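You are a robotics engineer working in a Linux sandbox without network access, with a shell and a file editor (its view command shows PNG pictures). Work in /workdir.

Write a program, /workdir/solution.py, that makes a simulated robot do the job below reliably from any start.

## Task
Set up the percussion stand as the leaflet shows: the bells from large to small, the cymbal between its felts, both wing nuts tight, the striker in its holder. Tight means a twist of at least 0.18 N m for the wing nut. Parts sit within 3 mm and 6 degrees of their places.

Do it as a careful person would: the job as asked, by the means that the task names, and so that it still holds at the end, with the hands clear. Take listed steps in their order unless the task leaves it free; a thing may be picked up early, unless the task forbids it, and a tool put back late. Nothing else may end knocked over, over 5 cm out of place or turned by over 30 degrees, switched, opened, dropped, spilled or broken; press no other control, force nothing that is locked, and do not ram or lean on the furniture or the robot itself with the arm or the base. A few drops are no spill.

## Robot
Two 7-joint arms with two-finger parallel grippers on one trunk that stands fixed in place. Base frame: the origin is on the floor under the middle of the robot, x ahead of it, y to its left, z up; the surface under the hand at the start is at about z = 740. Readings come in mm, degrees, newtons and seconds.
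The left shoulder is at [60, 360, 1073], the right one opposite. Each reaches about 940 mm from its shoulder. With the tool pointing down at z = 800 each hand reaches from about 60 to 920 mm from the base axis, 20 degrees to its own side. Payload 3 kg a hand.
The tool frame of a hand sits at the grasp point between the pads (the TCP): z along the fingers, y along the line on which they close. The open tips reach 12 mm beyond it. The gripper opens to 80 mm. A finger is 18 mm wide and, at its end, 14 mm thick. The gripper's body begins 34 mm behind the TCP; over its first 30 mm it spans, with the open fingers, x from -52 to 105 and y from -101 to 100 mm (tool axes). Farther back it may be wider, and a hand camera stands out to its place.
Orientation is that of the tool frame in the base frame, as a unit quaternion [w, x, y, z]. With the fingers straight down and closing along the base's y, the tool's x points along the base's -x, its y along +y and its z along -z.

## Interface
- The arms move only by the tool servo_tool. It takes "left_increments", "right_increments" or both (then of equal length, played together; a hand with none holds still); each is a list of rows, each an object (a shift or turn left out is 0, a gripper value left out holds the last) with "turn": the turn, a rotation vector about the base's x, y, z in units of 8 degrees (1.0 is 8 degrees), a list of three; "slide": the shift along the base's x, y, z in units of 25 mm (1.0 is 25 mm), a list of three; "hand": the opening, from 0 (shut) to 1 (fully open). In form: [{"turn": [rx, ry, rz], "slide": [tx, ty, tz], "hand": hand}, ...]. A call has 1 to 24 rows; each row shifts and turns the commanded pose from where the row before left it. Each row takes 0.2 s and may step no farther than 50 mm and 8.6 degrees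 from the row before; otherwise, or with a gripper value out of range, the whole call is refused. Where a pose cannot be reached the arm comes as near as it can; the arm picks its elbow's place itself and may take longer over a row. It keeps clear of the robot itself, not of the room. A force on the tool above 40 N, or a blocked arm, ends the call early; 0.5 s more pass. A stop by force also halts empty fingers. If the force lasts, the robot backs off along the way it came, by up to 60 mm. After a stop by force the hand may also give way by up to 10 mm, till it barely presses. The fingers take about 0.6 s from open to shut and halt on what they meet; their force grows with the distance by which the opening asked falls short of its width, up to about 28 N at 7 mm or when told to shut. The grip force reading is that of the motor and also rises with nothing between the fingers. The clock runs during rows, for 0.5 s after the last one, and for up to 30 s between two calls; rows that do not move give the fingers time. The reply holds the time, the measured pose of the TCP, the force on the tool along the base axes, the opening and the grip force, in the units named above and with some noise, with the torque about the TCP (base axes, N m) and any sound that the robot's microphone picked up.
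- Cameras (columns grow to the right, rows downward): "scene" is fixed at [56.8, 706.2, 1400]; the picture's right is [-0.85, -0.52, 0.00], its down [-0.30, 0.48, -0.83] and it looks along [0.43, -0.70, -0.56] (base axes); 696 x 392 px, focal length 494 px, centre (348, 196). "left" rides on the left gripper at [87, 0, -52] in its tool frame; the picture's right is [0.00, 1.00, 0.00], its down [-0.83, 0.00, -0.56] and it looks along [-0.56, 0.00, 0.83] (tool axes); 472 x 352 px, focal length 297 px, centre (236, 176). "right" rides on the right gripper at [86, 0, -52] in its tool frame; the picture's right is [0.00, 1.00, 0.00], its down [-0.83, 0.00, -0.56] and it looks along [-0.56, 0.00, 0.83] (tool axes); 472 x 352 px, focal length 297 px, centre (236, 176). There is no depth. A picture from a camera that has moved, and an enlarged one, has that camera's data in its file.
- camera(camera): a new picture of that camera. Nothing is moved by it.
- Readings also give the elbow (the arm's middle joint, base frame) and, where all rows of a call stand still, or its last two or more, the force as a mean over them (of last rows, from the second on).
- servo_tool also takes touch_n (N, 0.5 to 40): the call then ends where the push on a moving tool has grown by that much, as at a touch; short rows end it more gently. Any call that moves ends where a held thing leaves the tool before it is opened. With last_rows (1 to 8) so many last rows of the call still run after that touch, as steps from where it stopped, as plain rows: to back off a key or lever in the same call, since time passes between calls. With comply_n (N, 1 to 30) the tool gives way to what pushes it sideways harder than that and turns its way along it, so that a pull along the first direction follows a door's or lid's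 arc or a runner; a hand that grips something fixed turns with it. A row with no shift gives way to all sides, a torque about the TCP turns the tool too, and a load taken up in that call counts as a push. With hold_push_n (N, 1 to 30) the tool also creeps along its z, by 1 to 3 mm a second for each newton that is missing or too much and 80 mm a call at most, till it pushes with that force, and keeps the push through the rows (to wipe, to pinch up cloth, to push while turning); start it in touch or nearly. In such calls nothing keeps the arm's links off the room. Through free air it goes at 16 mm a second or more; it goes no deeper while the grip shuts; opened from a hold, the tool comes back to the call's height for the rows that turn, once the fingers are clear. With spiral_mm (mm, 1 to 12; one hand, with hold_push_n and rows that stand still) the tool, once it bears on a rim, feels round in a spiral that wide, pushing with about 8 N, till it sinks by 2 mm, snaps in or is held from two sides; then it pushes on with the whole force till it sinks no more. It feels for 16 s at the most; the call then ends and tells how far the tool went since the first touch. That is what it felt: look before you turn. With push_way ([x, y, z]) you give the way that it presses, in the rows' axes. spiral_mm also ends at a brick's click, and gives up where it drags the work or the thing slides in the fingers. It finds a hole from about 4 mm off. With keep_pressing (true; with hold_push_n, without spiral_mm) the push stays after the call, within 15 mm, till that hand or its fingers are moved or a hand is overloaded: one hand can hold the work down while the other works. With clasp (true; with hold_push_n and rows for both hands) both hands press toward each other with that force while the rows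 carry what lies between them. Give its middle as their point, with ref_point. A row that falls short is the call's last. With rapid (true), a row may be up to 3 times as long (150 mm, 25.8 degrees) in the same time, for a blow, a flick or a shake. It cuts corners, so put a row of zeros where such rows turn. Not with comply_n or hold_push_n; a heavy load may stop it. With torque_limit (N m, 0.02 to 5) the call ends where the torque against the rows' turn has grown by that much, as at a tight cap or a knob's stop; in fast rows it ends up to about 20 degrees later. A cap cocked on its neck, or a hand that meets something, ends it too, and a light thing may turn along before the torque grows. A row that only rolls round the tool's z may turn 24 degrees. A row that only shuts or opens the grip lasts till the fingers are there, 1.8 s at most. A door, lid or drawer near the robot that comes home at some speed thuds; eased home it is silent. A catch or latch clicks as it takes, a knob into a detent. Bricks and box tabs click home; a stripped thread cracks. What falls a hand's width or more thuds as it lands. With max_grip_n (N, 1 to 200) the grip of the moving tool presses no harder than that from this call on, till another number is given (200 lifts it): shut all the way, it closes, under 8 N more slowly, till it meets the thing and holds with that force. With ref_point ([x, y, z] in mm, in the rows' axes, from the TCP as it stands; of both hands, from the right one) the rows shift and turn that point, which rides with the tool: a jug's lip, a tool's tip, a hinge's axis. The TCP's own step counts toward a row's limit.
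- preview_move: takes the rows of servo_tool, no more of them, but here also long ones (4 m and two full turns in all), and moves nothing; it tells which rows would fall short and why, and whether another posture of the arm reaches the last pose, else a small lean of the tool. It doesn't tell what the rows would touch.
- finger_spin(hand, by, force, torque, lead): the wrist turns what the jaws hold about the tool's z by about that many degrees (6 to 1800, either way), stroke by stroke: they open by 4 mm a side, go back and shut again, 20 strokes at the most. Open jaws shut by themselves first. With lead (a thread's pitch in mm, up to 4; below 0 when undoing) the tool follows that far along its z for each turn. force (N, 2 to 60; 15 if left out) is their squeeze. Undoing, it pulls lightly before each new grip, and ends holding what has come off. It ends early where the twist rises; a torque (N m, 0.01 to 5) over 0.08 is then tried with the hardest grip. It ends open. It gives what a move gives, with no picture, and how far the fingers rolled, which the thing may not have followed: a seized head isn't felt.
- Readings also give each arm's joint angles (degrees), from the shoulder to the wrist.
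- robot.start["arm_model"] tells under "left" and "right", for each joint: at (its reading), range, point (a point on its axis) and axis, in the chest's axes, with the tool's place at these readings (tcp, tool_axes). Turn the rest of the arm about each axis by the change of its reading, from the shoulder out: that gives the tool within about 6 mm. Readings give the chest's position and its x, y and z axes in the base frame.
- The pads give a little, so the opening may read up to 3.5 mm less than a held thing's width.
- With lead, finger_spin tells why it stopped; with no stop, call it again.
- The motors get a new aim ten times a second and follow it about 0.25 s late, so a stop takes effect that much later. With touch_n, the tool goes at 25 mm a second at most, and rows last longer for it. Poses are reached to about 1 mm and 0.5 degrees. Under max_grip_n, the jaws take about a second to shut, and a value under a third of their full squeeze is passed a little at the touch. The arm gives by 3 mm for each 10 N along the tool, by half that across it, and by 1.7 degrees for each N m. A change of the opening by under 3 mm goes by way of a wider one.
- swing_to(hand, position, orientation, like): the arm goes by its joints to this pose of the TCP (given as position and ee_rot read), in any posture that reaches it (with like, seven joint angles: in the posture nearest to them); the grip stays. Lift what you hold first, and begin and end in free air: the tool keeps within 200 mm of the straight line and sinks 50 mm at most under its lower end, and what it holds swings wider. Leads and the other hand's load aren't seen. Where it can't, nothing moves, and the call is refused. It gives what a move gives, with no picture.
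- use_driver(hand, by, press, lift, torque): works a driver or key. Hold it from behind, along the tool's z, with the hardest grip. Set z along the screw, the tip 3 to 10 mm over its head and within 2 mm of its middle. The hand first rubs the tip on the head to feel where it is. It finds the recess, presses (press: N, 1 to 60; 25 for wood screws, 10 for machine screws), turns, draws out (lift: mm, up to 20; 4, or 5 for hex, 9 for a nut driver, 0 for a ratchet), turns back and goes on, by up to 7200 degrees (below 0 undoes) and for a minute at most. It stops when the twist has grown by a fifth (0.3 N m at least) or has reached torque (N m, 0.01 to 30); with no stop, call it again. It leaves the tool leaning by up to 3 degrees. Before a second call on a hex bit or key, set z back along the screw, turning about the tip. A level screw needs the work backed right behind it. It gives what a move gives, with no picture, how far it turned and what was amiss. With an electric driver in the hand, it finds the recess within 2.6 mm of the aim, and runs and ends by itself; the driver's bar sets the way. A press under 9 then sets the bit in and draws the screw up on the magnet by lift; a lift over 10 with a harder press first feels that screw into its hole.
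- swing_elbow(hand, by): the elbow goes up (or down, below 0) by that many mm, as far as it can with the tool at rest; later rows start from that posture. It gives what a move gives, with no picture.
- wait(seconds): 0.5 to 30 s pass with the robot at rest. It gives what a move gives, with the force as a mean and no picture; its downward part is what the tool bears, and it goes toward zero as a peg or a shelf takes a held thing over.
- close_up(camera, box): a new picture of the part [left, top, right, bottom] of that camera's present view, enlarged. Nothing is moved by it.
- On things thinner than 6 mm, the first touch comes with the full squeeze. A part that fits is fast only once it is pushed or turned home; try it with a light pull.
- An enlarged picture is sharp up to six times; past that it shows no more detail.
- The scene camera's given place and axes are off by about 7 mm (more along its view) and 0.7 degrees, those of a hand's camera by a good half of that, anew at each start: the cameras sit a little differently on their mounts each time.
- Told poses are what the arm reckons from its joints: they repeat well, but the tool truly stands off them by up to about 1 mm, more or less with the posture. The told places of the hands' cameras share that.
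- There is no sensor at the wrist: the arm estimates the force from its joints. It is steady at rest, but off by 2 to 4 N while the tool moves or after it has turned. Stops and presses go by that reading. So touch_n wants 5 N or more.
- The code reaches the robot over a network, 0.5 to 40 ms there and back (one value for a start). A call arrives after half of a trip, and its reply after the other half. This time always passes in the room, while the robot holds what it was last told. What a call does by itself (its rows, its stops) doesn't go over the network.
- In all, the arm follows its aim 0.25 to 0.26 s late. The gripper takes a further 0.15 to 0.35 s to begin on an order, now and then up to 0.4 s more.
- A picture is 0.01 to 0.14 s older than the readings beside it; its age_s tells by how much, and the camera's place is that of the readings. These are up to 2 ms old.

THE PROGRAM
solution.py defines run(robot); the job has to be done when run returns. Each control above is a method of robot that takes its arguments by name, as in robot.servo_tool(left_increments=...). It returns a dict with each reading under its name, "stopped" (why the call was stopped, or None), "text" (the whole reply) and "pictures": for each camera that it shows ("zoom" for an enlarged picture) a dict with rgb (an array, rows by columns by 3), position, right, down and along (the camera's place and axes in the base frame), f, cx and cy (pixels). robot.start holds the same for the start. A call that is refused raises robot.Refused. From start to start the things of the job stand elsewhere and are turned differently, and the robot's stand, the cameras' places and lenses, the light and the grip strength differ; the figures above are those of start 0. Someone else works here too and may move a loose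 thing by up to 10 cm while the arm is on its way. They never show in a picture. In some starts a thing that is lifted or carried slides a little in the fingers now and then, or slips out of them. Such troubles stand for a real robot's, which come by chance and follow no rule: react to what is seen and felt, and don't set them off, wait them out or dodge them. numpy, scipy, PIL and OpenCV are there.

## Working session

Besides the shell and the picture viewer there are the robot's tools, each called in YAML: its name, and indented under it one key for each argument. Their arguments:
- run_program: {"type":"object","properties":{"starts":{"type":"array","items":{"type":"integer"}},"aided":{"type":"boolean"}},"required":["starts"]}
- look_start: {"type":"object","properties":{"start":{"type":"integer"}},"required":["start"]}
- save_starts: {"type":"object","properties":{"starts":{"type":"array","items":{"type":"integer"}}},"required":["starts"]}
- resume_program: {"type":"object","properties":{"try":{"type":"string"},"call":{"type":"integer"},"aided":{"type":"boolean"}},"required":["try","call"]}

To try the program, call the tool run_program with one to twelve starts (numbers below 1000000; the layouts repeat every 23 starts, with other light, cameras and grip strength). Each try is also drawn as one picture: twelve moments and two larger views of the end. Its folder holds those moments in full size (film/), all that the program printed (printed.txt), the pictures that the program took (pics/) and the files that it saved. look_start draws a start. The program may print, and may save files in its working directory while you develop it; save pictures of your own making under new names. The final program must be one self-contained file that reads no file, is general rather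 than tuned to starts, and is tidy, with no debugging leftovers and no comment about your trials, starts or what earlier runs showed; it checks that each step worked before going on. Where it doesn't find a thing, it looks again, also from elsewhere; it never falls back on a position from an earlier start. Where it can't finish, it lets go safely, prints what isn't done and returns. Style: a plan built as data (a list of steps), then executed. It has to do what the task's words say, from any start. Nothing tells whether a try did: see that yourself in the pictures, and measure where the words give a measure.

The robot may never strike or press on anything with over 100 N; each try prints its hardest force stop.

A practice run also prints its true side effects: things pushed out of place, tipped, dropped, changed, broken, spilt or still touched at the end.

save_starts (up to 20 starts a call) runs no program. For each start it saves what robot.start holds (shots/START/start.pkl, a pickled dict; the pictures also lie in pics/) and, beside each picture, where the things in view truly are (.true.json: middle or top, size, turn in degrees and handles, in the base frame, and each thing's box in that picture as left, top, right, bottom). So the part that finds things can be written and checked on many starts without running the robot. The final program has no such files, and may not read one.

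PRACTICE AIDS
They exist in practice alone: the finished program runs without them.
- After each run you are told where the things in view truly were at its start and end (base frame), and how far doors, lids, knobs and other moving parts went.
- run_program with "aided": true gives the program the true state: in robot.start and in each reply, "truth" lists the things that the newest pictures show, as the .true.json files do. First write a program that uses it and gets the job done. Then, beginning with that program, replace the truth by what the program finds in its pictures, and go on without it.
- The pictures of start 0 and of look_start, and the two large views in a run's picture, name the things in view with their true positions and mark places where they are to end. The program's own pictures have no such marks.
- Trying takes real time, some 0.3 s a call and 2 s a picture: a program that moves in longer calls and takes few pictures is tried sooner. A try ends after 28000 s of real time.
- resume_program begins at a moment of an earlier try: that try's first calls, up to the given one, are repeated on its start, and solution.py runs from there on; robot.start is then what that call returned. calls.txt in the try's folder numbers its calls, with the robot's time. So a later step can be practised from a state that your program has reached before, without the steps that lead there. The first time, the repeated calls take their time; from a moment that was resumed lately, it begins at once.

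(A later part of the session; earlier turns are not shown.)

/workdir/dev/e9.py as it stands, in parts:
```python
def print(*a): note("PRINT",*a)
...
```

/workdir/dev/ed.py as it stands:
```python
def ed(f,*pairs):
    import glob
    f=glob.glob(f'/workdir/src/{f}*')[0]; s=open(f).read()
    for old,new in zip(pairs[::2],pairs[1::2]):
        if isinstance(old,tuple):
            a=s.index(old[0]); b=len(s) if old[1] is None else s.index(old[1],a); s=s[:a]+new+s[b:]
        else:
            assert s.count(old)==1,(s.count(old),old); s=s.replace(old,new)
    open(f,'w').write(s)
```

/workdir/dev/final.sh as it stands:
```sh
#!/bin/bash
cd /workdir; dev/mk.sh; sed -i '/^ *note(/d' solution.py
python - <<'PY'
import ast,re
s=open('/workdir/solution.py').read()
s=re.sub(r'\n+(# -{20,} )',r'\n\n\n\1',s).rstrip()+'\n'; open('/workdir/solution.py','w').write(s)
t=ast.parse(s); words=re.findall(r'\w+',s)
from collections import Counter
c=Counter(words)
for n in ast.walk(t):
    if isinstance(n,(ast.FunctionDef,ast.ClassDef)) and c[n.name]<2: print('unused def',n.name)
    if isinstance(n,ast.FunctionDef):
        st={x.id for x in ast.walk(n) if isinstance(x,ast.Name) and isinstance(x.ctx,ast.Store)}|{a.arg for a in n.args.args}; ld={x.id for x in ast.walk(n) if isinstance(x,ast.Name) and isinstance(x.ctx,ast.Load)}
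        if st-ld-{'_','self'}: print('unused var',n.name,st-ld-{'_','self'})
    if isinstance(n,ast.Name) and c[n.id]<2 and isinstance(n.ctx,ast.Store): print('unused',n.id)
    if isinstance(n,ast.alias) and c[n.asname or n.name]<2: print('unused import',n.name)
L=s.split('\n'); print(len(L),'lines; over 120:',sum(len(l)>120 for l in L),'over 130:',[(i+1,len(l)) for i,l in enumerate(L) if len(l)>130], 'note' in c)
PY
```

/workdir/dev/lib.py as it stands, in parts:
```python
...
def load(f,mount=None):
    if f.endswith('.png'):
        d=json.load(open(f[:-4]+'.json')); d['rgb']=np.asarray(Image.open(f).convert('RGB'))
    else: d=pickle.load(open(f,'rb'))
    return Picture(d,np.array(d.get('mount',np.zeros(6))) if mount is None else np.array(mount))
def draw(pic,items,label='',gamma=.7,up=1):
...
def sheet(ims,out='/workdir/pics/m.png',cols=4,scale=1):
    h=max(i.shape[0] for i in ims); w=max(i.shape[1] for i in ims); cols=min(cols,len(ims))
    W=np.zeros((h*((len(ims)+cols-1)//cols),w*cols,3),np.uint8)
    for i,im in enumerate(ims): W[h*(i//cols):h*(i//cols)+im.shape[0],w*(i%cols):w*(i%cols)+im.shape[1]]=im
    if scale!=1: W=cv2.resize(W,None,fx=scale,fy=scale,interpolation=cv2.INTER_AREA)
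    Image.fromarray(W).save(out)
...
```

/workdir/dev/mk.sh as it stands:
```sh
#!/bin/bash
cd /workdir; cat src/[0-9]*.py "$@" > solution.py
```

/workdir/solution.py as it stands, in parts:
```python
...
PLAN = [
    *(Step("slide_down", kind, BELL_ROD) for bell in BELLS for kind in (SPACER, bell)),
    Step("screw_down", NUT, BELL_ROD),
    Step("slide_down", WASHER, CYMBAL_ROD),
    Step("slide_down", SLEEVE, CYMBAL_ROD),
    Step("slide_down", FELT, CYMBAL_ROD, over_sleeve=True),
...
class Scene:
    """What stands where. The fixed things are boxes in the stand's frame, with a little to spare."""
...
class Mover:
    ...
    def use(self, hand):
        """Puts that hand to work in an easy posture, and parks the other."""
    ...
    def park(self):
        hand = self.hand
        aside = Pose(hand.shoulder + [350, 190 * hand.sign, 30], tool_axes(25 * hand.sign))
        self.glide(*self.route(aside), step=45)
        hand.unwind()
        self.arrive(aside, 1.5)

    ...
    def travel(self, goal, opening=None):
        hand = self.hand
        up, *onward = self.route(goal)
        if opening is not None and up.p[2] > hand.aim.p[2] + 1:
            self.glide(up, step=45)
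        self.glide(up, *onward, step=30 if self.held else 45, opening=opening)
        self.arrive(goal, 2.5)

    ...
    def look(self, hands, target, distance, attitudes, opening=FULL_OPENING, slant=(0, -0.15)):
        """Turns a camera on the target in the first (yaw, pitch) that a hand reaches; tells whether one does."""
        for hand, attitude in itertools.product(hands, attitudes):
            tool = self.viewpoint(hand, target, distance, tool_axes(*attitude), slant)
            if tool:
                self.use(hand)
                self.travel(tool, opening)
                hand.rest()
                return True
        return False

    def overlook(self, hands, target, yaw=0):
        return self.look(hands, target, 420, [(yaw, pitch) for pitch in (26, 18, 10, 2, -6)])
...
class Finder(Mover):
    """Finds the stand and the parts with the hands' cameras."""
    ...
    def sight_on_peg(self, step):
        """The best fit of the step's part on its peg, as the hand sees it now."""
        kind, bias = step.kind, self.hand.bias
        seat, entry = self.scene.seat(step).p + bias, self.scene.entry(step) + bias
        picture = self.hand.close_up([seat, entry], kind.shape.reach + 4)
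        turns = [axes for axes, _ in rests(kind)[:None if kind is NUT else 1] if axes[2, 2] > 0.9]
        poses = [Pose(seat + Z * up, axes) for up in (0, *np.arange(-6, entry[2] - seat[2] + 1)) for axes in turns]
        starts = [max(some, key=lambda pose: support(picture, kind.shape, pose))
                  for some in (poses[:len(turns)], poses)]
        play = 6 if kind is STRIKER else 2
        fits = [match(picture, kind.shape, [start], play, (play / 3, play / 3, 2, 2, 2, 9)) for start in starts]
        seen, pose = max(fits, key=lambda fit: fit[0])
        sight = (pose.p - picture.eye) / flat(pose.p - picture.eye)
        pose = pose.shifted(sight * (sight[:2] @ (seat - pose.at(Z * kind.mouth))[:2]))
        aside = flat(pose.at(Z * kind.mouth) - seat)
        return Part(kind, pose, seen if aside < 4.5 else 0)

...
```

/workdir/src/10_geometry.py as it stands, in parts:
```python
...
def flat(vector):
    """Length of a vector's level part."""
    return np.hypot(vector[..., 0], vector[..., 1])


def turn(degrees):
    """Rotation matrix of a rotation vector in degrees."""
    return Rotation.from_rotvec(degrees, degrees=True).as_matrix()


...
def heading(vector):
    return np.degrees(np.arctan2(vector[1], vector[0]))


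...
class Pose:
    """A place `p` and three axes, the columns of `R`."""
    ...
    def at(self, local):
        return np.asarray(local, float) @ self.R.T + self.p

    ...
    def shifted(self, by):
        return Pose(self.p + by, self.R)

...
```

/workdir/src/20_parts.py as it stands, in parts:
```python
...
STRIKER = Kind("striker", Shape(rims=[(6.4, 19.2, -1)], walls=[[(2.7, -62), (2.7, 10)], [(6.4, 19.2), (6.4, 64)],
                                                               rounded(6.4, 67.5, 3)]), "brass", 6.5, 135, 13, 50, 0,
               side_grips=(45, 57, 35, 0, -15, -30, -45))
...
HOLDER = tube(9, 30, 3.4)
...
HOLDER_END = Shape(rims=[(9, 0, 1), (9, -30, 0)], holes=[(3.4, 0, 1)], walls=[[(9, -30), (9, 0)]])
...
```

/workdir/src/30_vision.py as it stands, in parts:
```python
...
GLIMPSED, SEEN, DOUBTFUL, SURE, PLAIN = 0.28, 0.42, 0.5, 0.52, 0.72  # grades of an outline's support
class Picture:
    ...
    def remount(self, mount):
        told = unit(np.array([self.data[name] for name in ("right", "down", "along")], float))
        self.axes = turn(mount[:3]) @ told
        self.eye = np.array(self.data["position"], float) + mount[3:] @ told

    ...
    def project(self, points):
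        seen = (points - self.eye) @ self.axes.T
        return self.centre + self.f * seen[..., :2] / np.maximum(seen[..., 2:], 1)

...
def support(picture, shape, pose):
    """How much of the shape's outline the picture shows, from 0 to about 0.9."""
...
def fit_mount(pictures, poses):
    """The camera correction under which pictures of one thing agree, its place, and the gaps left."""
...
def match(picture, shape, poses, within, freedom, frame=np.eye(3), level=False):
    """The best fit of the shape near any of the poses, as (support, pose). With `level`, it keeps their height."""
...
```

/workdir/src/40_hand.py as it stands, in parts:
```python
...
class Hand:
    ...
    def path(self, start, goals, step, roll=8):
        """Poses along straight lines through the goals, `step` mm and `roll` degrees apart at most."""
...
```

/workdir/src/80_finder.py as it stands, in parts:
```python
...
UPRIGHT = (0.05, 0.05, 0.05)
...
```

```bash
cd /workdir/dev && cat > t18.py <<'EOF'
from lib import *
R='../runs/039_start52442/pics/'
ims=[]
for n in (1095,1098,1103,1107,1108,1121,1124,1127,1477,1482,1485,1489,1493,1494,1546,1549,1572,1576,1579,1603,1607,1610):
    pic=load(R+f'{n}_zoom.png')
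    print(n,pic.eye.round(), pic.axes[2].round(2), round(pic.f))
    ims.append(draw(pic,[],str(n)))
sheet(ims,cols=6,scale=.66)
EOF
python t18.py; cd ..; awk '$1>=1030 && $1<=1075 || $1>=1410 && $1<=1486 {printf "%s:%s:%s ", $1,$2,substr($4,1,5)}' runs/039_start52442/calls.txt; cat src/40_hand.py
```

```text
1095 [732. 174. 989.] [ 0.56 -0.05 -0.83] 690
1098 [724. 175. 966.] [ 0.58 -0.07 -0.81] 669
1103 [721. 175. 961.] [ 0.58 -0.06 -0.81] 1770
1107 [653. 121. 987.] [ 0.54 -0.13 -0.83] 1770
1108 [653. 121. 987.] [ 0.54 -0.13 -0.83] 1772
1121 [553. 103. 965.] [ 0.75  0.01 -0.67] 458
1124 [608. 231. 965.] [ 0.53 -0.52 -0.66] 460
1127 [584.  -3. 965.] [ 0.61  0.43 -0.66] 456
1477 [680. 137. 986.] [ 0.46 -0.32 -0.83] 577
1482 [699. 157. 986.] [ 0.32 -0.46 -0.83] 588
1485 [688. 167. 984.] [ 0.32 -0.44 -0.84] 665
1489 [688. 166. 979.] [ 0.32 -0.44 -0.84] 1772
1493 [660. 118. 993.] [ 0.47 -0.12 -0.87] 1770
1494 [660. 118. 993.] [ 0.47 -0.12 -0.87] 1772
1546 [458.  27. 988.] [ 0.52 -0.19 -0.83] 652
1549 [454.  25. 969.] [ 0.5  -0.18 -0.84] 660
1572 [643. 103. 990.] [ 0.56 -0.   -0.83] 1770
1576 [492.  29. 987.] [ 0.44 -0.34 -0.83] 614
1579 [533.  -6. 903.] [-0.01  0.01 -1.  ] 545
1603 [644. 102. 989.] [ 0.56  0.   -0.83] 1770
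1607 [482. 152. 986.] [ 0.56 -0.06 -0.83] 607
1610 [549. 142. 903.] [-0.02  0.   -1.  ] 468
1030:1482.7:wait 1031:1482.8:close 1032:1483.4:previ 1033:1484.5:servo 1034:1484.5:close 1035:1485.7:servo 1036:1488.4:servo 1037:1489.6:servo 1038:1490.9:servo 1039:1490.9:close 1040:1491.1:previ 1041:1494.2:servo 1042:1495.2:wait 1043:1495.2:close 1044:1495.3:close 1045:1496.5:servo 1046:1497.4:servo 1047:1500.2:servo 1048:1501.3:servo 1049:1502.0:servo 1050:1502.8:servo 1051:1503.5:servo 1052:1504.4:servo 1053:1506.0:servo 1054:1507.0:servo 1055:1509.3:servo 1056:1510.3:wait 1057:1510.3:close 1058:1512.7:servo 1059:1513.7:wait 1060:1513.7:close 1061:1517.0:servo 1062:1518.0:wait 1063:1518.0:close 1064:1520.3:servo 1065:1521.3:wait 1066:1521.3:camer 1067:1521.3:close 1068:1521.4:close 1069:1521.4:close 1070:1521.5:close 1071:1521.6:close 1072:1522.5:close 1073:1523.6:close 1074:1524.8:close 1075:1526.2:close 1410:1817.6:previ 1411:1818.1:previ 1412:1820.2:servo 1413:1821.3:wait 1414:1821.3:close 1415:1822.5:previ 1416:1823.7:servo 1417:1823.7:close 1418:1826.9:servo 1419:1828.0:servo 1420:1829.3:servo 1421:1829.3:close 1422:1829.5:previ 1423:1832.8:servo 1424:1833.8:wait 1425:1833.8:close 1426:1833.9:close 1427:1835.1:servo 1428:1836.0:servo 1429:1838.6:servo 1430:1839.7:servo 1431:1840.4:servo 1432:1841.2:servo 1433:1842.1:servo 1434:1843.6:servo 1435:1845.3:servo 1436:1847.0:servo 1437:1848.8:servo 1438:1850.5:servo 1439:1852.4:servo 1440:1854.3:servo 1441:1856.2:servo 1442:1858.2:servo 1443:1860.1:servo 1444:1862.0:servo 1445:1863.9:servo 1446:1865.8:servo 1447:1867.7:servo 1448:1869.7:servo 1449:1871.6:servo 1450:1873.5:servo 1451:1875.4:servo 1452:1877.3:servo 1453:1879.2:servo 1454:1881.2:servo 1455:1883.1:servo 1456:1885.0:servo 1457:1886.9:servo 1458:1888.8:servo 1459:1890.7:servo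 1460:1892.7:servo 1461:1894.6:servo 1462:1896.7:servo 1463:1898.8:servo 1464:1900.9:servo 1465:1901.9:wait 1466:1902.2:previ 1467:1906.8:servo 1468:1909.0:servo 1469:1909.9:servo 1470:1911.4:servo 1471:1912.2:servo 1472:1912.5:previ 1473:1912.8:previ 1474:1913.7:servo 1475:1915.2:servo 1476:1916.2:wait 1477:1916.2:close 1478:1917.1:previ 1479:1918.2:servo 1480:1918.2:close 1481:1919.7:wait 1482:1920.5:servo 1483:1921.2:servo 1484:1924.4:servo 1485:1925.5:wait 1486:1925.5:camer # ---------------------------------------------------------------- hands

FULL_OPENING = 80
MOST_ROWS = 24


class Trouble(Exception):
    """Something did not go as it should."""


class Hand:
    """One arm with its gripper and camera."""

    def __init__(self, robot, side, readings):
        self.robot, self.side, self.readings = robot, side, readings
        self.sign = 1 if side == "left" else -1
        self.shoulder = np.add(readings["chest position"], robot.start["arm_model"][side]["point"][0])
        self.mount = np.zeros(6)
        self.bias = np.zeros(3)  # where this hand sees the stand, from where the scene has it
        self.aim = self.pose
        self.lens = self.picture()
        self.lens_tool = self.pose

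    def reading(self, name):
        return np.array(self.readings[f"{self.side}_{name}"], float)

    @property
    def pose(self):
        return Pose(self.reading("position"), Rotation.from_quat(np.roll(self.reading("ee_rot"), -1)).as_matrix())

    @property
    def opening(self):
        return float(self.reading("opening"))

    @property
    def camera(self):
        """The camera's pose in the tool frame."""
        self.lens.remount(self.mount)
        return self.lens_tool.inverse() @ Pose(self.lens.eye, self.lens.axes.T)

    def call(self, control, **arguments):
        reply = getattr(self.robot, control)(**arguments)
        self.readings.update(reply)
        return reply

    def middle_yaw(self, place):
        """The yaw at which the wrist is in the middle of its range."""
        return heading(place - self.shoulder) - 45 * self.sign

    def yaw(self, pose):
        """The pose's yaw, counted within the wrist's own range."""
        middle = self.middle_yaw(pose.p)
        return middle + wrap(heading(pose.R[:, 1]) - 90 - middle)

    def path(self, start, goals, step, roll=8):
        """Poses along straight lines through the goals, `step` mm and `roll` degrees apart at most."""
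        poses = []
        for a, b in zip([start, *goals], goals):
            swing = self.yaw(b) - self.yaw(a)
            lean = turn_between(a.R, turn(-Z * swing) @ b.R)
            count = int(max(np.linalg.norm(b.p - a.p) / step, np.linalg.norm(lean + Z * swing) / roll)) + 1
            for t in np.arange(1, count + 1) / count:
                poses.append(Pose(a.p + t * (b.p - a.p), turn(Z * swing * t) @ turn(lean * t) @ a.R))
        return poses

    def rows(self, poses):
        return [{"slide": ((b.p - a.p) / 25).tolist(), "turn": (turn_between(a.R, b.R) / 8).tolist()}
                for a, b in zip([self.aim, *poses], poses)]

    def move(self, *goals, step=40, roll=8, opening=None, **options):
        """Moves through the goals; tells whether it went the whole way."""
        poses = self.path(self.aim, goals, step, roll)
        for first in range(0, len(poses), MOST_ROWS):
            leg = poses[first:first + MOST_ROWS]
            rows = self.rows(leg)
            if opening is not None:
                rows[0]["hand"] = min(opening / FULL_OPENING, 1)
            reply = self.call("servo_tool", **{f"{self.side}_increments": rows}, **options)
            if reply["stopped"]:
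                self.aim = self.pose
                return False
            self.aim = leg[-1]
        return True

    def can_follow(self, poses):
        thinned = poses[::-1][::len(poses) // MOST_ROWS + 1][::-1]
        reply = self.robot.preview_move(**{f"{self.side}_increments": self.rows(thinned)})
        return "fall short" not in reply["text"]

    def settle(self, point, place):
        """Nudges the tool till that point of it stands right over the place, against the joints' friction."""
        for gain in (1, 0.5, 0.5, 0.4, 0.4, 0.4):
            self.move(self.aim.shifted(gain * (place - self.pose.at(point))), step=3)
            note("settle", self.pose.at(point) - place)
            if flat(place - self.pose.at(point)) < 0.45:
                return

    @property
    def contorted(self):
        """Whether the elbow has wandered far to a side."""
        _, lean, twist = self.reading("joint angles")[:3]
        return abs(twist) > 60 or abs(lean * twist) > 1800

    def unwind(self):
        """Takes up a posture with the elbow on top where the hand is aimed at."""
        like = [-heading(self.aim.p - self.shoulder), -27, 0, 140, 0, 65, 8]
        self.call("swing_to", hand=self.side, position=self.aim.p.tolist(), like=like,
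                  orientation=np.roll(Rotation.from_matrix(self.aim.R).as_quat(), 1).tolist())

    def set_opening(self, opening):
        self.move(self.aim, opening=opening)

    def rest(self):
        self.call("wait", seconds=0.5)

    def twist(self):
        """The torque on the tool about the vertical, at rest."""
        self.rest()
        return self.reading("wrist_torque")[2]

    def picture(self):
        return Picture(self.robot.camera(camera=self.side)["pictures"][self.side], self.mount)

    def enlarged(self, box):
        reply = self.robot.close_up(camera=self.side, box=[int(round(edge)) for edge in box])
        return Picture(reply["pictures"]["zoom"], self.mount)

    def pixels(self, points):
        """Where points appear in this hand's whole picture."""
        self.lens.remount(self.mount)
        return self.lens.project(self.lens_tool.at(self.pose.local(points)))

    def hides(self, place):
        """Whether the open fingers stand before that place in the picture."""
        u, v = self.pixels(place) / self.lens.size
        return v > 0.71 and abs(u - 0.5) > 0.21

    def close_up(self, points, margin):
        """An enlarged picture of the points with `margin` mm around them."""
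        size = self.lens.size
        around = margin * np.array([X, -X, Y, -Y]) @ (self.pose @ self.camera).R.T
        pixels = self.pixels(np.reshape(points, (-1, 1, 3)) + around).reshape(-1, 2)
        low, high = np.clip(pixels.min(0), 0, size), np.clip(pixels.max(0), 0, size)
        half = size / 2 * np.clip(((high - low) / size).max(), 1 / 6, 1)
        middle = np.clip((low + high) / 2, half, size - half)
        return self.enlarged([*(middle - half), *(middle + half)])

    def look_at(self, shape, pose, margin):
        return self.close_up(pose.at(shape.edges(pose.local((self.pose @ self.camera).p))[0]), margin)

    def facing(self, target, distance, axes, slant=(0, 0)):
        """The tool pose that shows the target from that distance, `slant` off the picture's middle."""
        return Pose(target - axes @ self.camera.at(unit(np.r_[slant, 1.0]) * distance), axes)

    def stretch(self, pose):
        """Distance from the shoulder to the wrist, and the wrist's roll from the middle of its range."""
        back = pose.p - 207 * pose.axis - self.shoulder
        along = back @ pose.axis
        across = back - along * pose.axis
        roll = wrap(heading(across @ pose.R) - 180 + 45 * self.sign)
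        return np.hypot(along, np.linalg.norm(across) - 88), roll

    def wrist(self, pose):
        """Points round the wrist's housings, behind the gripper."""
        across = unit(np.cross(pose.axis, (self.shoulder - pose.p) * [1, 1, 0]))
        return Pose(pose.p, np.c_[np.cross(across, pose.axis), across, pose.axis]).at(WRIST)

    def reaches(self, pose):
        span, roll = self.stretch(pose)
        return 222 < span < 708 and abs(roll) < 152
```

View /workdir/pics/m.png

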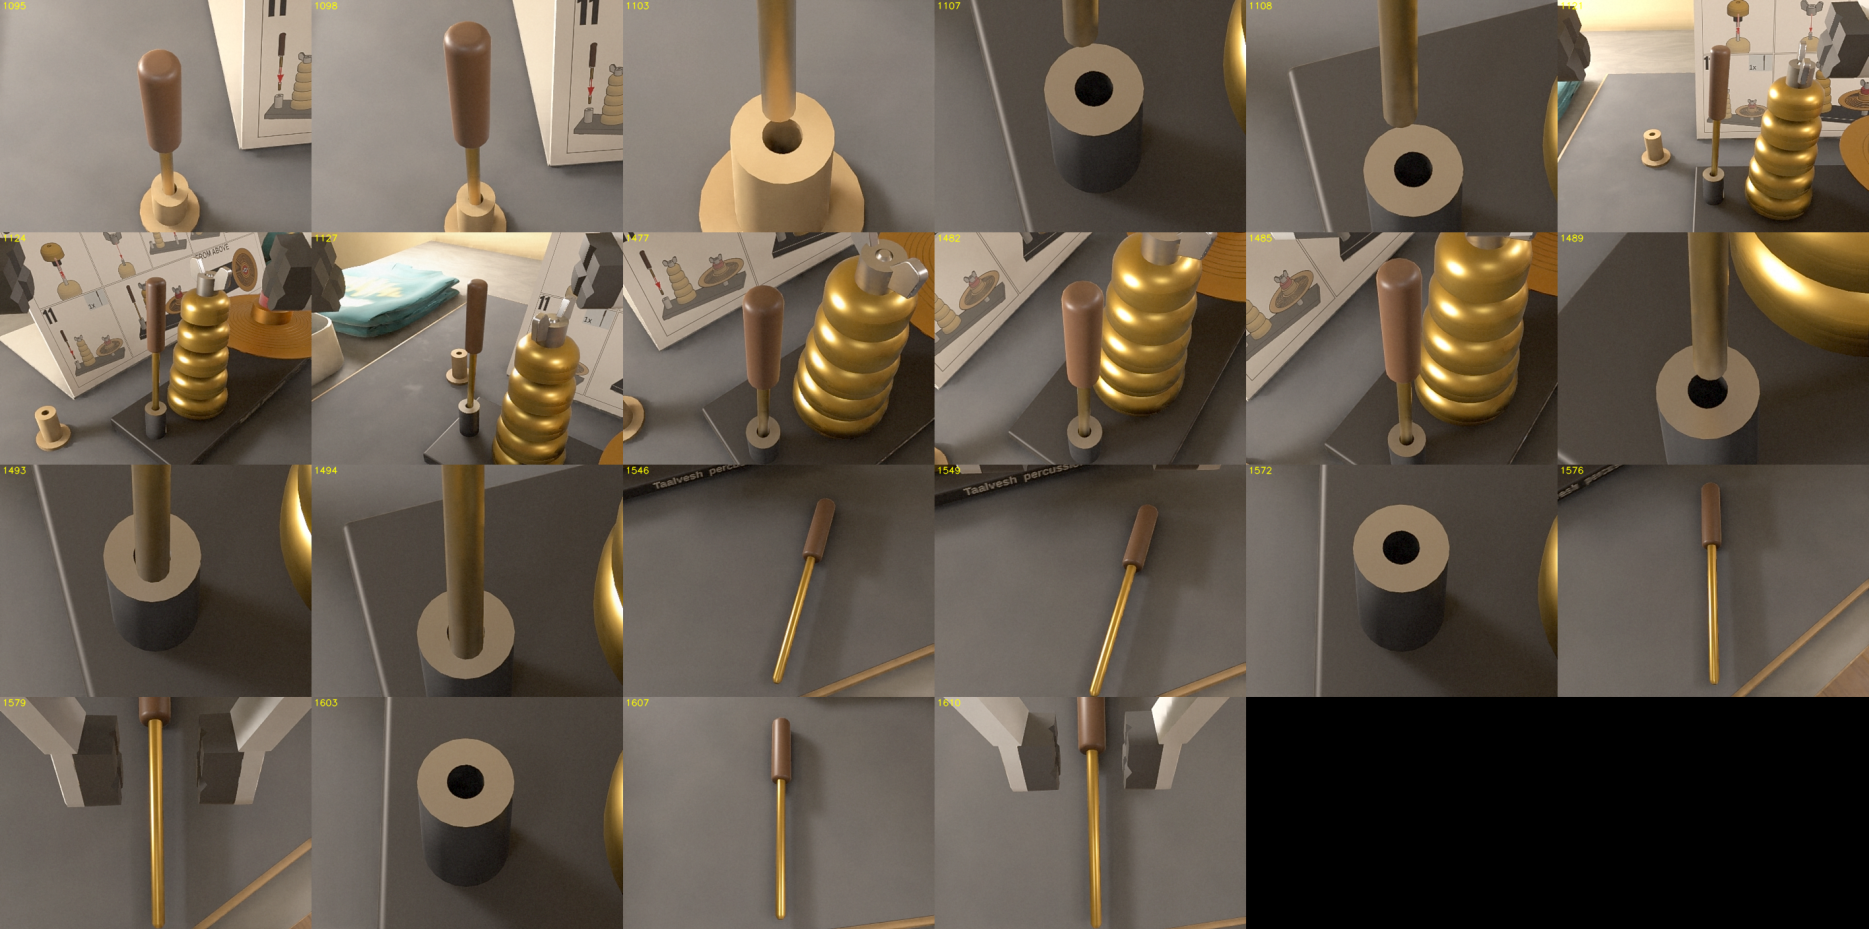

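```bash
cd /workdir/dev && cat t14.py; cat > t19.py <<'EOF'
from lib import *
import os
R='../runs/039_start52442/pics/'
fs=sorted(glob.glob(R+'*.png'),key=lambda f:int(os.path.basename(f).split('_')[0]))
place=np.array([740,101,778.])
pics=[]
for f in fs[:40]:
    p=load(f)
    if 'zoom' in f and np.linalg.norm(p.eye-place)<300 and p.within(p.project(place),60): pics.append(p); print(os.path.basename(f),end=' ')
pics=pics[:10]
for within in (22,4,2,2):
    fits=[(p,*match(p,HOLDER,[Pose(place)],within,(20,20,20,*UPRIGHT))) for p in pics]
    good=[(p,q) for p,s,q in fits if s>SEEN]
    mount,place,gaps=fit_mount(*zip(*good))
    for p in pics: p.remount(mount)
print(mount,place,gaps)
seat=place+Z*(-15+67.5); entry=seat+Z*30; kind=STRIKER; ims=[]
for n in (1121,1124,1127):
    picture=load(R+f'{n}_zoom.png',mount)
    poses=[Pose(seat+Z*up) for up in (0,*np.arange(-6,31))]
    starts=[max(some,key=lambda pose:support(picture,kind.shape,pose)) for some in (poses[:1],poses)]
    fits=[match(picture,kind.shape,[s],6,(2,2,2,2,2,9)) for s in starts]
    for seen,pose in fits:
        sight=(pose.p-picture.eye)/flat(pose.p-picture.eye)
        q=pose.shifted(sight*(sight[:2]@(seat-pose.at(Z*kind.mouth))[:2]))
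        print(n,round(seen,2),pose.p-seat,q.p-seat,'aside',round(flat(q.at(Z*kind.mouth)-seat),1),pose.axis)
    ims.append(draw(picture,[(kind.shape,p) for _,p in fits],str(n),up=2))
sheet(ims,cols=3,scale=.68)
EOF
python t19.py
```

```text
from lib import *
ims=[]
for r in sorted(glob.glob('../runs/'+sys.argv[1])):
    fs=sorted(glob.glob(r+'/[0-9]*.pkl')) or sorted(glob.glob(r+'/pics/*zoom.png'),key=lambda f:int(f.split('/')[-1].split('_')[0]))
    pics=[load(f) for f in fs[-2:]]
    # meeting point of the two picture centres
    A=np.zeros((3,3)); b=np.zeros(3)
    for p in pics:
        d=unit(((p.size/2-p.centre)/p.f)@p.axes[:2]+p.axes[2]); d=unit(d*[1,1,0]); M=np.eye(3)-np.outer(d,d); A+=M; b+=M@p.eye
    c=np.linalg.lstsq(A,b,rcond=None)[0]; c[2]=830.5
    def both(shape,pose,fr):
        A=np.zeros((3,3)); b=np.zeros(3)
        for p in pics:
            s,q=match(p,shape,[pose],9,fr); d=unit(q.p-p.eye); M=np.eye(3)-np.outer(d,d); A+=M; b+=M@p.eye
        q=refine(pics,shape,Pose(np.linalg.solve(A,b)),fr,windows=(3,2,1.5,.9,.5,.3,.3))
        return q,[round(support(p,shape,q),2) for p in pics]
    try:
        s,ss=both(STRIKER.shape,Pose(c),(9,9,9,9,9,.1)); h,hs=both(HOLDER_END,Pose(s.p-Z*37.5),(9,9,9,.05,.05,.1))
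    except Exception as e: print(r,e); continue
    at=lambda z:(s.at(Z*z)-h.p)[:2]
    print(r[8:],ss,hs,'tilt %.1f'%angle(s.axis,Z),'mid',at(0),'%.2f'%np.linalg.norm(at(0)),'rim %.2f'%np.linalg.norm(at(-37.5)),'tip',at(-67.5))
    ims+=[draw(p,[(STRIKER.shape,s),(HOLDER_END,h)]) for p in pics]
sheet(ims[:6],cols=3,scale=.8)
019_zoom.png 022_zoom.png 029_zoom.png 033_zoom.png 036_zoom.png 040_zoom.png 047_zoom.png 050_zoom.png [-0.05 -0.19 -0.79 -2.18  1.11 -2.56] [738.05 101.08 778.51] [0.04 0.36 0.12 0.16 0.08 0.06 0.17 0.2 ]
1121 0.64 [ 0.79 -4.11  0.36] [ 0.28 -4.1   0.73] aside 1.7 [ 0.   -0.04  1.  ]
1121 0.38 [ 0.27 -2.3  -3.57] [ 0.07 -2.3  -3.42] aside 2.5 [0. 0. 1.]
1124 0.63 [ 0.24 -2.23  1.4 ] [-0.97 -1.03  2.63] aside 0.3 [-0.01 -0.01  1.  ]
1124 0.61 [-0.41 -1.56  1.9 ] [-1.15 -0.83  2.65] aside 0.4 [-0.01 -0.01  1.  ]
1127 0.7 [ 2.06 -3.75 -0.55] [ 2.57 -3.42 -1.  ] aside 0.8 [ 0.03 -0.04  1.  ]
1127 0.7 [ 3.43 -2.85 -1.29] [ 2.66 -3.36 -0.61] aside 0.8 [ 0.03 -0.04  1.  ]
```

View /workdir/pics/m.png

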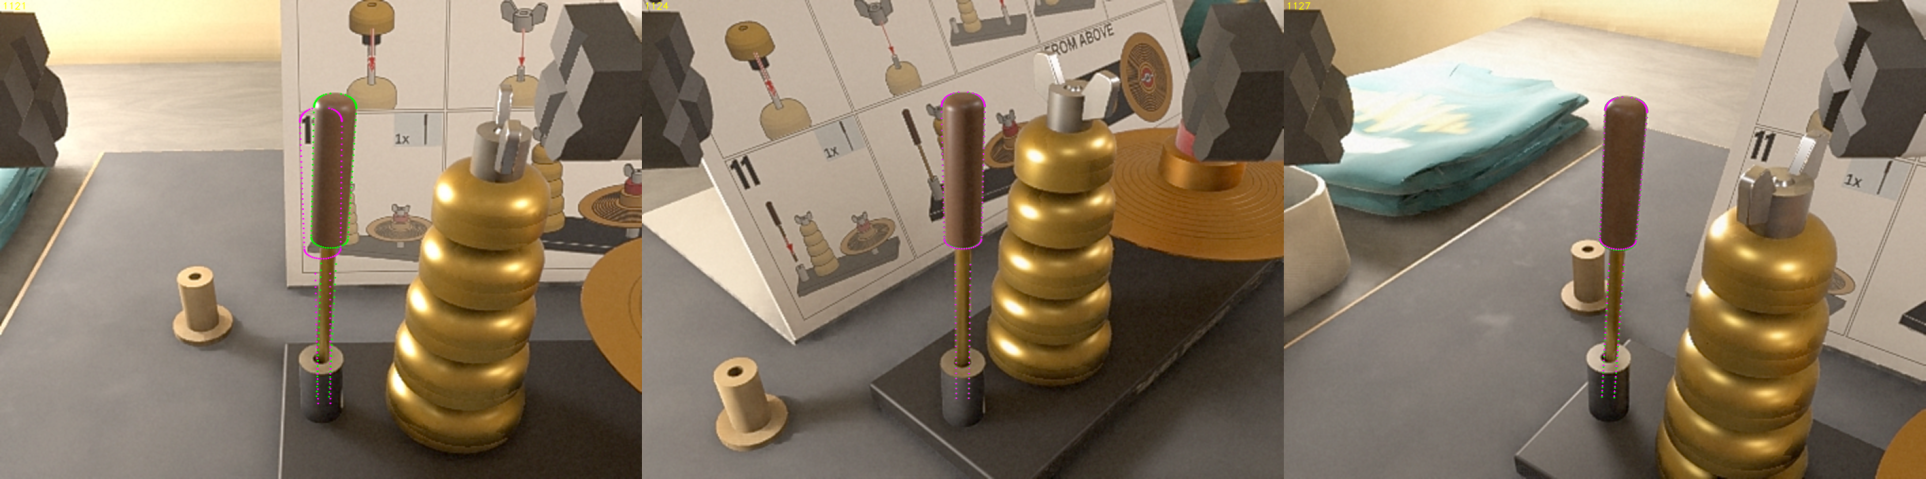

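```bash
cd /workdir/dev && cat > t20.py <<'EOF'
from lib import *
import os
R='../runs/039_start52442/pics/'
fs=sorted(glob.glob(R+'*.png'),key=lambda f:int(os.path.basename(f).split('_')[0]))
print([os.path.basename(f)[:-4] for f in fs[:32]])
place=np.array([740,101,778.])
pics=[]
for f in fs[:32]:
    p=load(f); n=int(os.path.basename(f).split('_')[0])
    if 'zoom' in f and 17<n<56: pics.append(p); print(n,p.eye.round(),p.project(place).round())
pics=pics[:10]
for within in (22,4,2,2):
    fits=[(p,*match(p,HOLDER,[Pose(place)],within,(20,20,20,*UPRIGHT))) for p in pics]
    good=[(p,q) for p,s,q in fits if s>SEEN]
    mount,place,gaps=fit_mount(*zip(*good))
    for p in pics: p.remount(mount)
print(mount,place,gaps)
picture=load(R+'1107_zoom.png',mount); pose=Pose(place+Z*15)
seen,found=match(picture,HOLDER_END,[pose],4,(1,1,.1,*UPRIGHT),turn(Z*heading(pose.p-picture.eye)),True)
print(seen,found.p-pose.p)
seat0=found.p+Z*37.5; kind=STRIKER
P=[load(R+f'{n}_zoom.png',mount) for n in (1121,1124,1127)]
def look(picture,seat,turns):
    poses=[Pose(seat+Z*up+(axes[:,2]-Z)*52,axes) for up in (0,*np.arange(-6,31)) for axes in turns]
    starts=[max(some,key=lambda pose:support(picture,kind.shape,pose)) for some in (poses[:len(turns)],poses)]
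    seen,pose=max([match(picture,kind.shape,[s],6,(2,2,2,2,2,9)) for s in starts],key=lambda f:f[0])
    sight=(pose.p-picture.eye)/flat(pose.p-picture.eye)
    q=pose.shifted(sight*(sight[:2]@(seat-pose.at(Z*kind.mouth))[:2]))
    return '%.2f a%.1f z%+.1f'%(seen,flat(q.at(Z*kind.mouth)-seat),(q.p-seat)[2])
lean=[np.eye(3)]+[turn(turn(Z*y)@X*2.5) for y in range(0,360,45)]
for d in ([0,0,0],[0,1,0],[0,-1,0],[1,0,0],[-1,0,0],[0,0,1],[0,2,-1]):
    t=time.time()
    print(d,[look(p,seat0+d,lean[:1]) for p in P],[look(p,seat0+d,lean) for p in P],round(time.time()-t,1))
EOF
python t20.py
```

```text
['000_scene', '000_left', '000_right', '001_left', '002_right', '008_left', '009_zoom', '010_zoom', '011_zoom', '012_zoom', '013_zoom', '014_zoom', '015_zoom', '019_zoom', '022_zoom', '026_zoom', '029_zoom', '033_zoom', '036_zoom', '040_zoom', '043_zoom', '047_zoom', '050_zoom', '057_zoom', '060_zoom', '064_zoom', '067_zoom', '071_zoom', '074_zoom', '078_zoom', '081_zoom', '085_zoom']
19 [635. 102. 982.] [229. 180.]
22 [800. 240. 975.] [256. 172.]
26 [545. 301. 955.] [238. 186.]
29 [658. 118. 959.] [226. 184.]
33 [528. 117. 976.] [223. 179.]
36 [607. 127. 975.] [229. 183.]
40 [568. -52. 953.] [217. 181.]
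43 [562. 326. 942.] [238. 184.]
47 [740. 237. 950.] [251. 183.]
50 [580.  82. 942.] [219. 186.]
[-0.11 -0.12 -0.79 -1.9   1.38 -2.53] [738.12 101.07 778.52] [0.08 0.42 0.16 0.13 0.18 0.05 0.13 0.09 0.14 0.16]
0.8371167503137902 [ 0.41 -1.61  0.01]
[0, 0, 0] ['0.46 a6.0 z+0.8', '0.63 a0.4 z+1.7', '0.47 a6.1 z-0.5'] ['0.66 a0.9 z+0.8', '0.63 a0.5 z-1.1', '0.70 a0.9 z-1.3'] 2.3
[0, 1, 0] ['0.46 a7.0 z+0.8', '0.63 a0.3 z+2.0', '0.54 a4.1 z-0.9'] ['0.66 a0.1 z+0.9', '0.63 a0.1 z-0.1', '0.70 a0.0 z-1.6'] 2.2
[0, -1, 0] ['0.46 a5.0 z+0.7', '0.63 a1.2 z+0.6', '0.48 a5.3 z-0.1'] ['0.66 a2.0 z-1.1', '0.63 a1.2 z-1.6', '0.70 a1.7 z-0.8'] 2.2
[1, 0, 0] ['0.46 a6.0 z+0.2', '0.63 a0.3 z+1.1', '0.48 a5.6 z-1.2'] ['0.67 a0.9 z+0.2', '0.63 a0.1 z-0.8', '0.70 a1.4 z-1.7'] 2.2
[-1, 0, 0] ['0.46 a6.0 z+1.3', '0.63 a1.1 z+2.1', '0.48 a6.6 z+0.3'] ['0.66 a0.9 z+1.6', '0.63 a1.2 z-0.6', '0.69 a0.3 z-0.5'] 2.2
[0, 0, 1] ['0.46 a6.0 z-0.4', '0.63 a0.4 z+0.5', '0.48 a6.1 z-1.7'] ['0.66 a0.9 z-0.2', '0.63 a0.4 z+0.5', '0.70 a0.9 z-2.3'] 2.2
[0, 2, -1] ['0.36 a2.8 z-3.3', '0.63 a1.0 z+3.6', '0.70 a0.9 z-0.3'] ['0.66 a1.1 z+0.9', '0.63 a0.8 z+1.7', '0.25 a0.8 z-3.5'] 2.2
```

```bash
cd /workdir/dev && python - <<'EOF'
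from ed import ed
ed('80','''        starts = [max(some, key=lambda pose: support(picture, kind.shape, pose))
                  for some in (poses[:len(turns)], poses)]
''','''        starts = [[max(some, key=lambda pose: support(picture, kind.shape, pose))]
                  for some in (poses[:len(turns)], poses)]
        if kind is STRIKER:  # it may lean to any side in its holder
            starts.append([Pose(seat, turn(turn(Z * yaw) @ X * 2.5)) for yaw in range(0, 360, 45)])
''','match(picture, kind.shape, [start], play,','match(picture, kind.shape, start, play,')
ed('70','''                self.use(hand)
                self.travel(tool, opening)
''','''                self.use(hand)
                try:
                    self.travel(tool, opening)
                except Trouble:  # the arm may get there from an easier posture
                    self.park()
                    self.travel(tool, opening)
''')
EOF
cd /workdir && dev/final.sh && cp solution.py final_v7.py && diff final_v6.py final_v7.py
cd dev && cat > t21.py <<'EOF'
exec(open('t20.py').read().split('def look(')[0])
class H: pass
step=PLAN[-1]
for d in ([0,0,0],[0,1,0],[0,-1,0],[1,0,0],[-1,0,0],[0,2,-1],[2,2,1]):
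    out=[]
    for p in P:
        f=Finder.__new__(Finder); f.hand=H(); f.hand.bias=np.zeros(3); f.hand.close_up=lambda *a:p
        f.scene=Scene(Pose(np.zeros(3))); f.scene.stand=Pose(seat0+d-f.scene.seat(step).p)
        note=lambda *a:None
        r=f.sight_on_peg(step); out.append('%.2f z%+.1f'%(r.support,(r.pose.p-seat0)[2]))
    print(d,out)
# empty holder must not pass
for n in (1572,1603):
    p=load(R+f'{n}_zoom.png',mount); f.hand.close_up=lambda *a:p; print('empty',f.sight_on_peg(step).support)
EOF
python t21.py | tail -9; stat -c '%y %n' ../runs/039*/calls.txt ../runs/039*/solution.py | cut -c12-19,36-; timeout 100 python dry.py "[4]" 2>&1 | tail -2 | cut -c1-200
```

```text
unused def __matmul__
unused def __str__
1749 lines; over 120: 0 over 130: [] True
1148c1148,1152
<                 self.travel(tool, opening)
---
>                 try:
>                     self.travel(tool, opening)
>                 except Trouble:  # the arm may get there from an easier posture
>                     self.park()
>                     self.travel(tool, opening)
1350c1354
<         starts = [max(some, key=lambda pose: support(picture, kind.shape, pose))
---
>         starts = [[max(some, key=lambda pose: support(picture, kind.shape, pose))]
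1351a1356,1357
>         if kind is STRIKER:  # it may lean to any side in its holder
>             starts.append([Pose(seat, turn(turn(Z * yaw) @ X * 2.5)) for yaw in range(0, 360, 45)])
1353c1359
<         fits = [match(picture, kind.shape, [start], play, (play / 3, play / 3, 2, 2, 2, 9)) for start in starts]
---
>         fits = [match(picture, kind.shape, start, play, (play / 3, play / 3, 2, 2, 2, 9)) for start in starts]
[0, 2, -1] ['0.67 z+1.0', '0.63 z+2.6', '0.70 z-1.3']
inspect striker on the holder 0.67 [ 0.21 -4.13 -1.6 ] 1.21 2.49
inspect striker on the holder 0.63 [-2.28 -2.58  0.45] 2.42 0.88
inspect striker on the holder 0.70 [ 1.01 -3.17 -2.33] 0.22 3.00
[2, 2, 1] ['0.67 z-0.6', '0.63 z+1.4', '0.70 z-1.3']
inspect striker on the holder 0.06 [-0.72  6.73 -9.24] 9.70 2.50
empty 0
inspect striker on the holder 0.07 [ -0.79   6.77 -11.28] 9.74 2.50
empty 0
00:00:00 ../runs/039_start23019/calls.txt
00:00:00 ../runs/039_start46019/calls.txt
00:00:00 ../runs/039_start46920/calls.txt
00:00:00 ../runs/039_start47844/calls.txt
00:00:00 ../runs/039_start48765/calls.txt
00:00:00 ../runs/039_start49686/calls.txt
00:00:00 ../runs/039_start50608/calls.txt
00:00:00 ../runs/039_start51535/calls.txt
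00:00:00 ../runs/039_start52442/calls.txt
00:00:00 ../runs/039_start53370/calls.txt
00:00:00 ../runs/039_start54297/calls.txt
22:37:31 ../runs/039_start23019/solution.py
22:37:08 ../runs/039_start46019/solution.py
22:37:07 ../runs/039_start46920/solution.py
22:37:07 ../runs/039_start47844/solution.py
22:37:32 ../runs/039_start48765/solution.py
22:37:57 ../runs/039_start49686/solution.py
22:37:09 ../runs/039_start50608/solution.py
22:37:57 ../runs/039_start51535/solution.py
22:37:31 ../runs/039_start52442/solution.py
22:37:33 ../runs/039_start53370/solution.py
22:37:54 ../runs/039_start54297/solution.py
4 18 52s 574 find1 cal13 cal12 sv1111111 | R L10 L6 L L10 set down wing nut p10 z1.0 L
```

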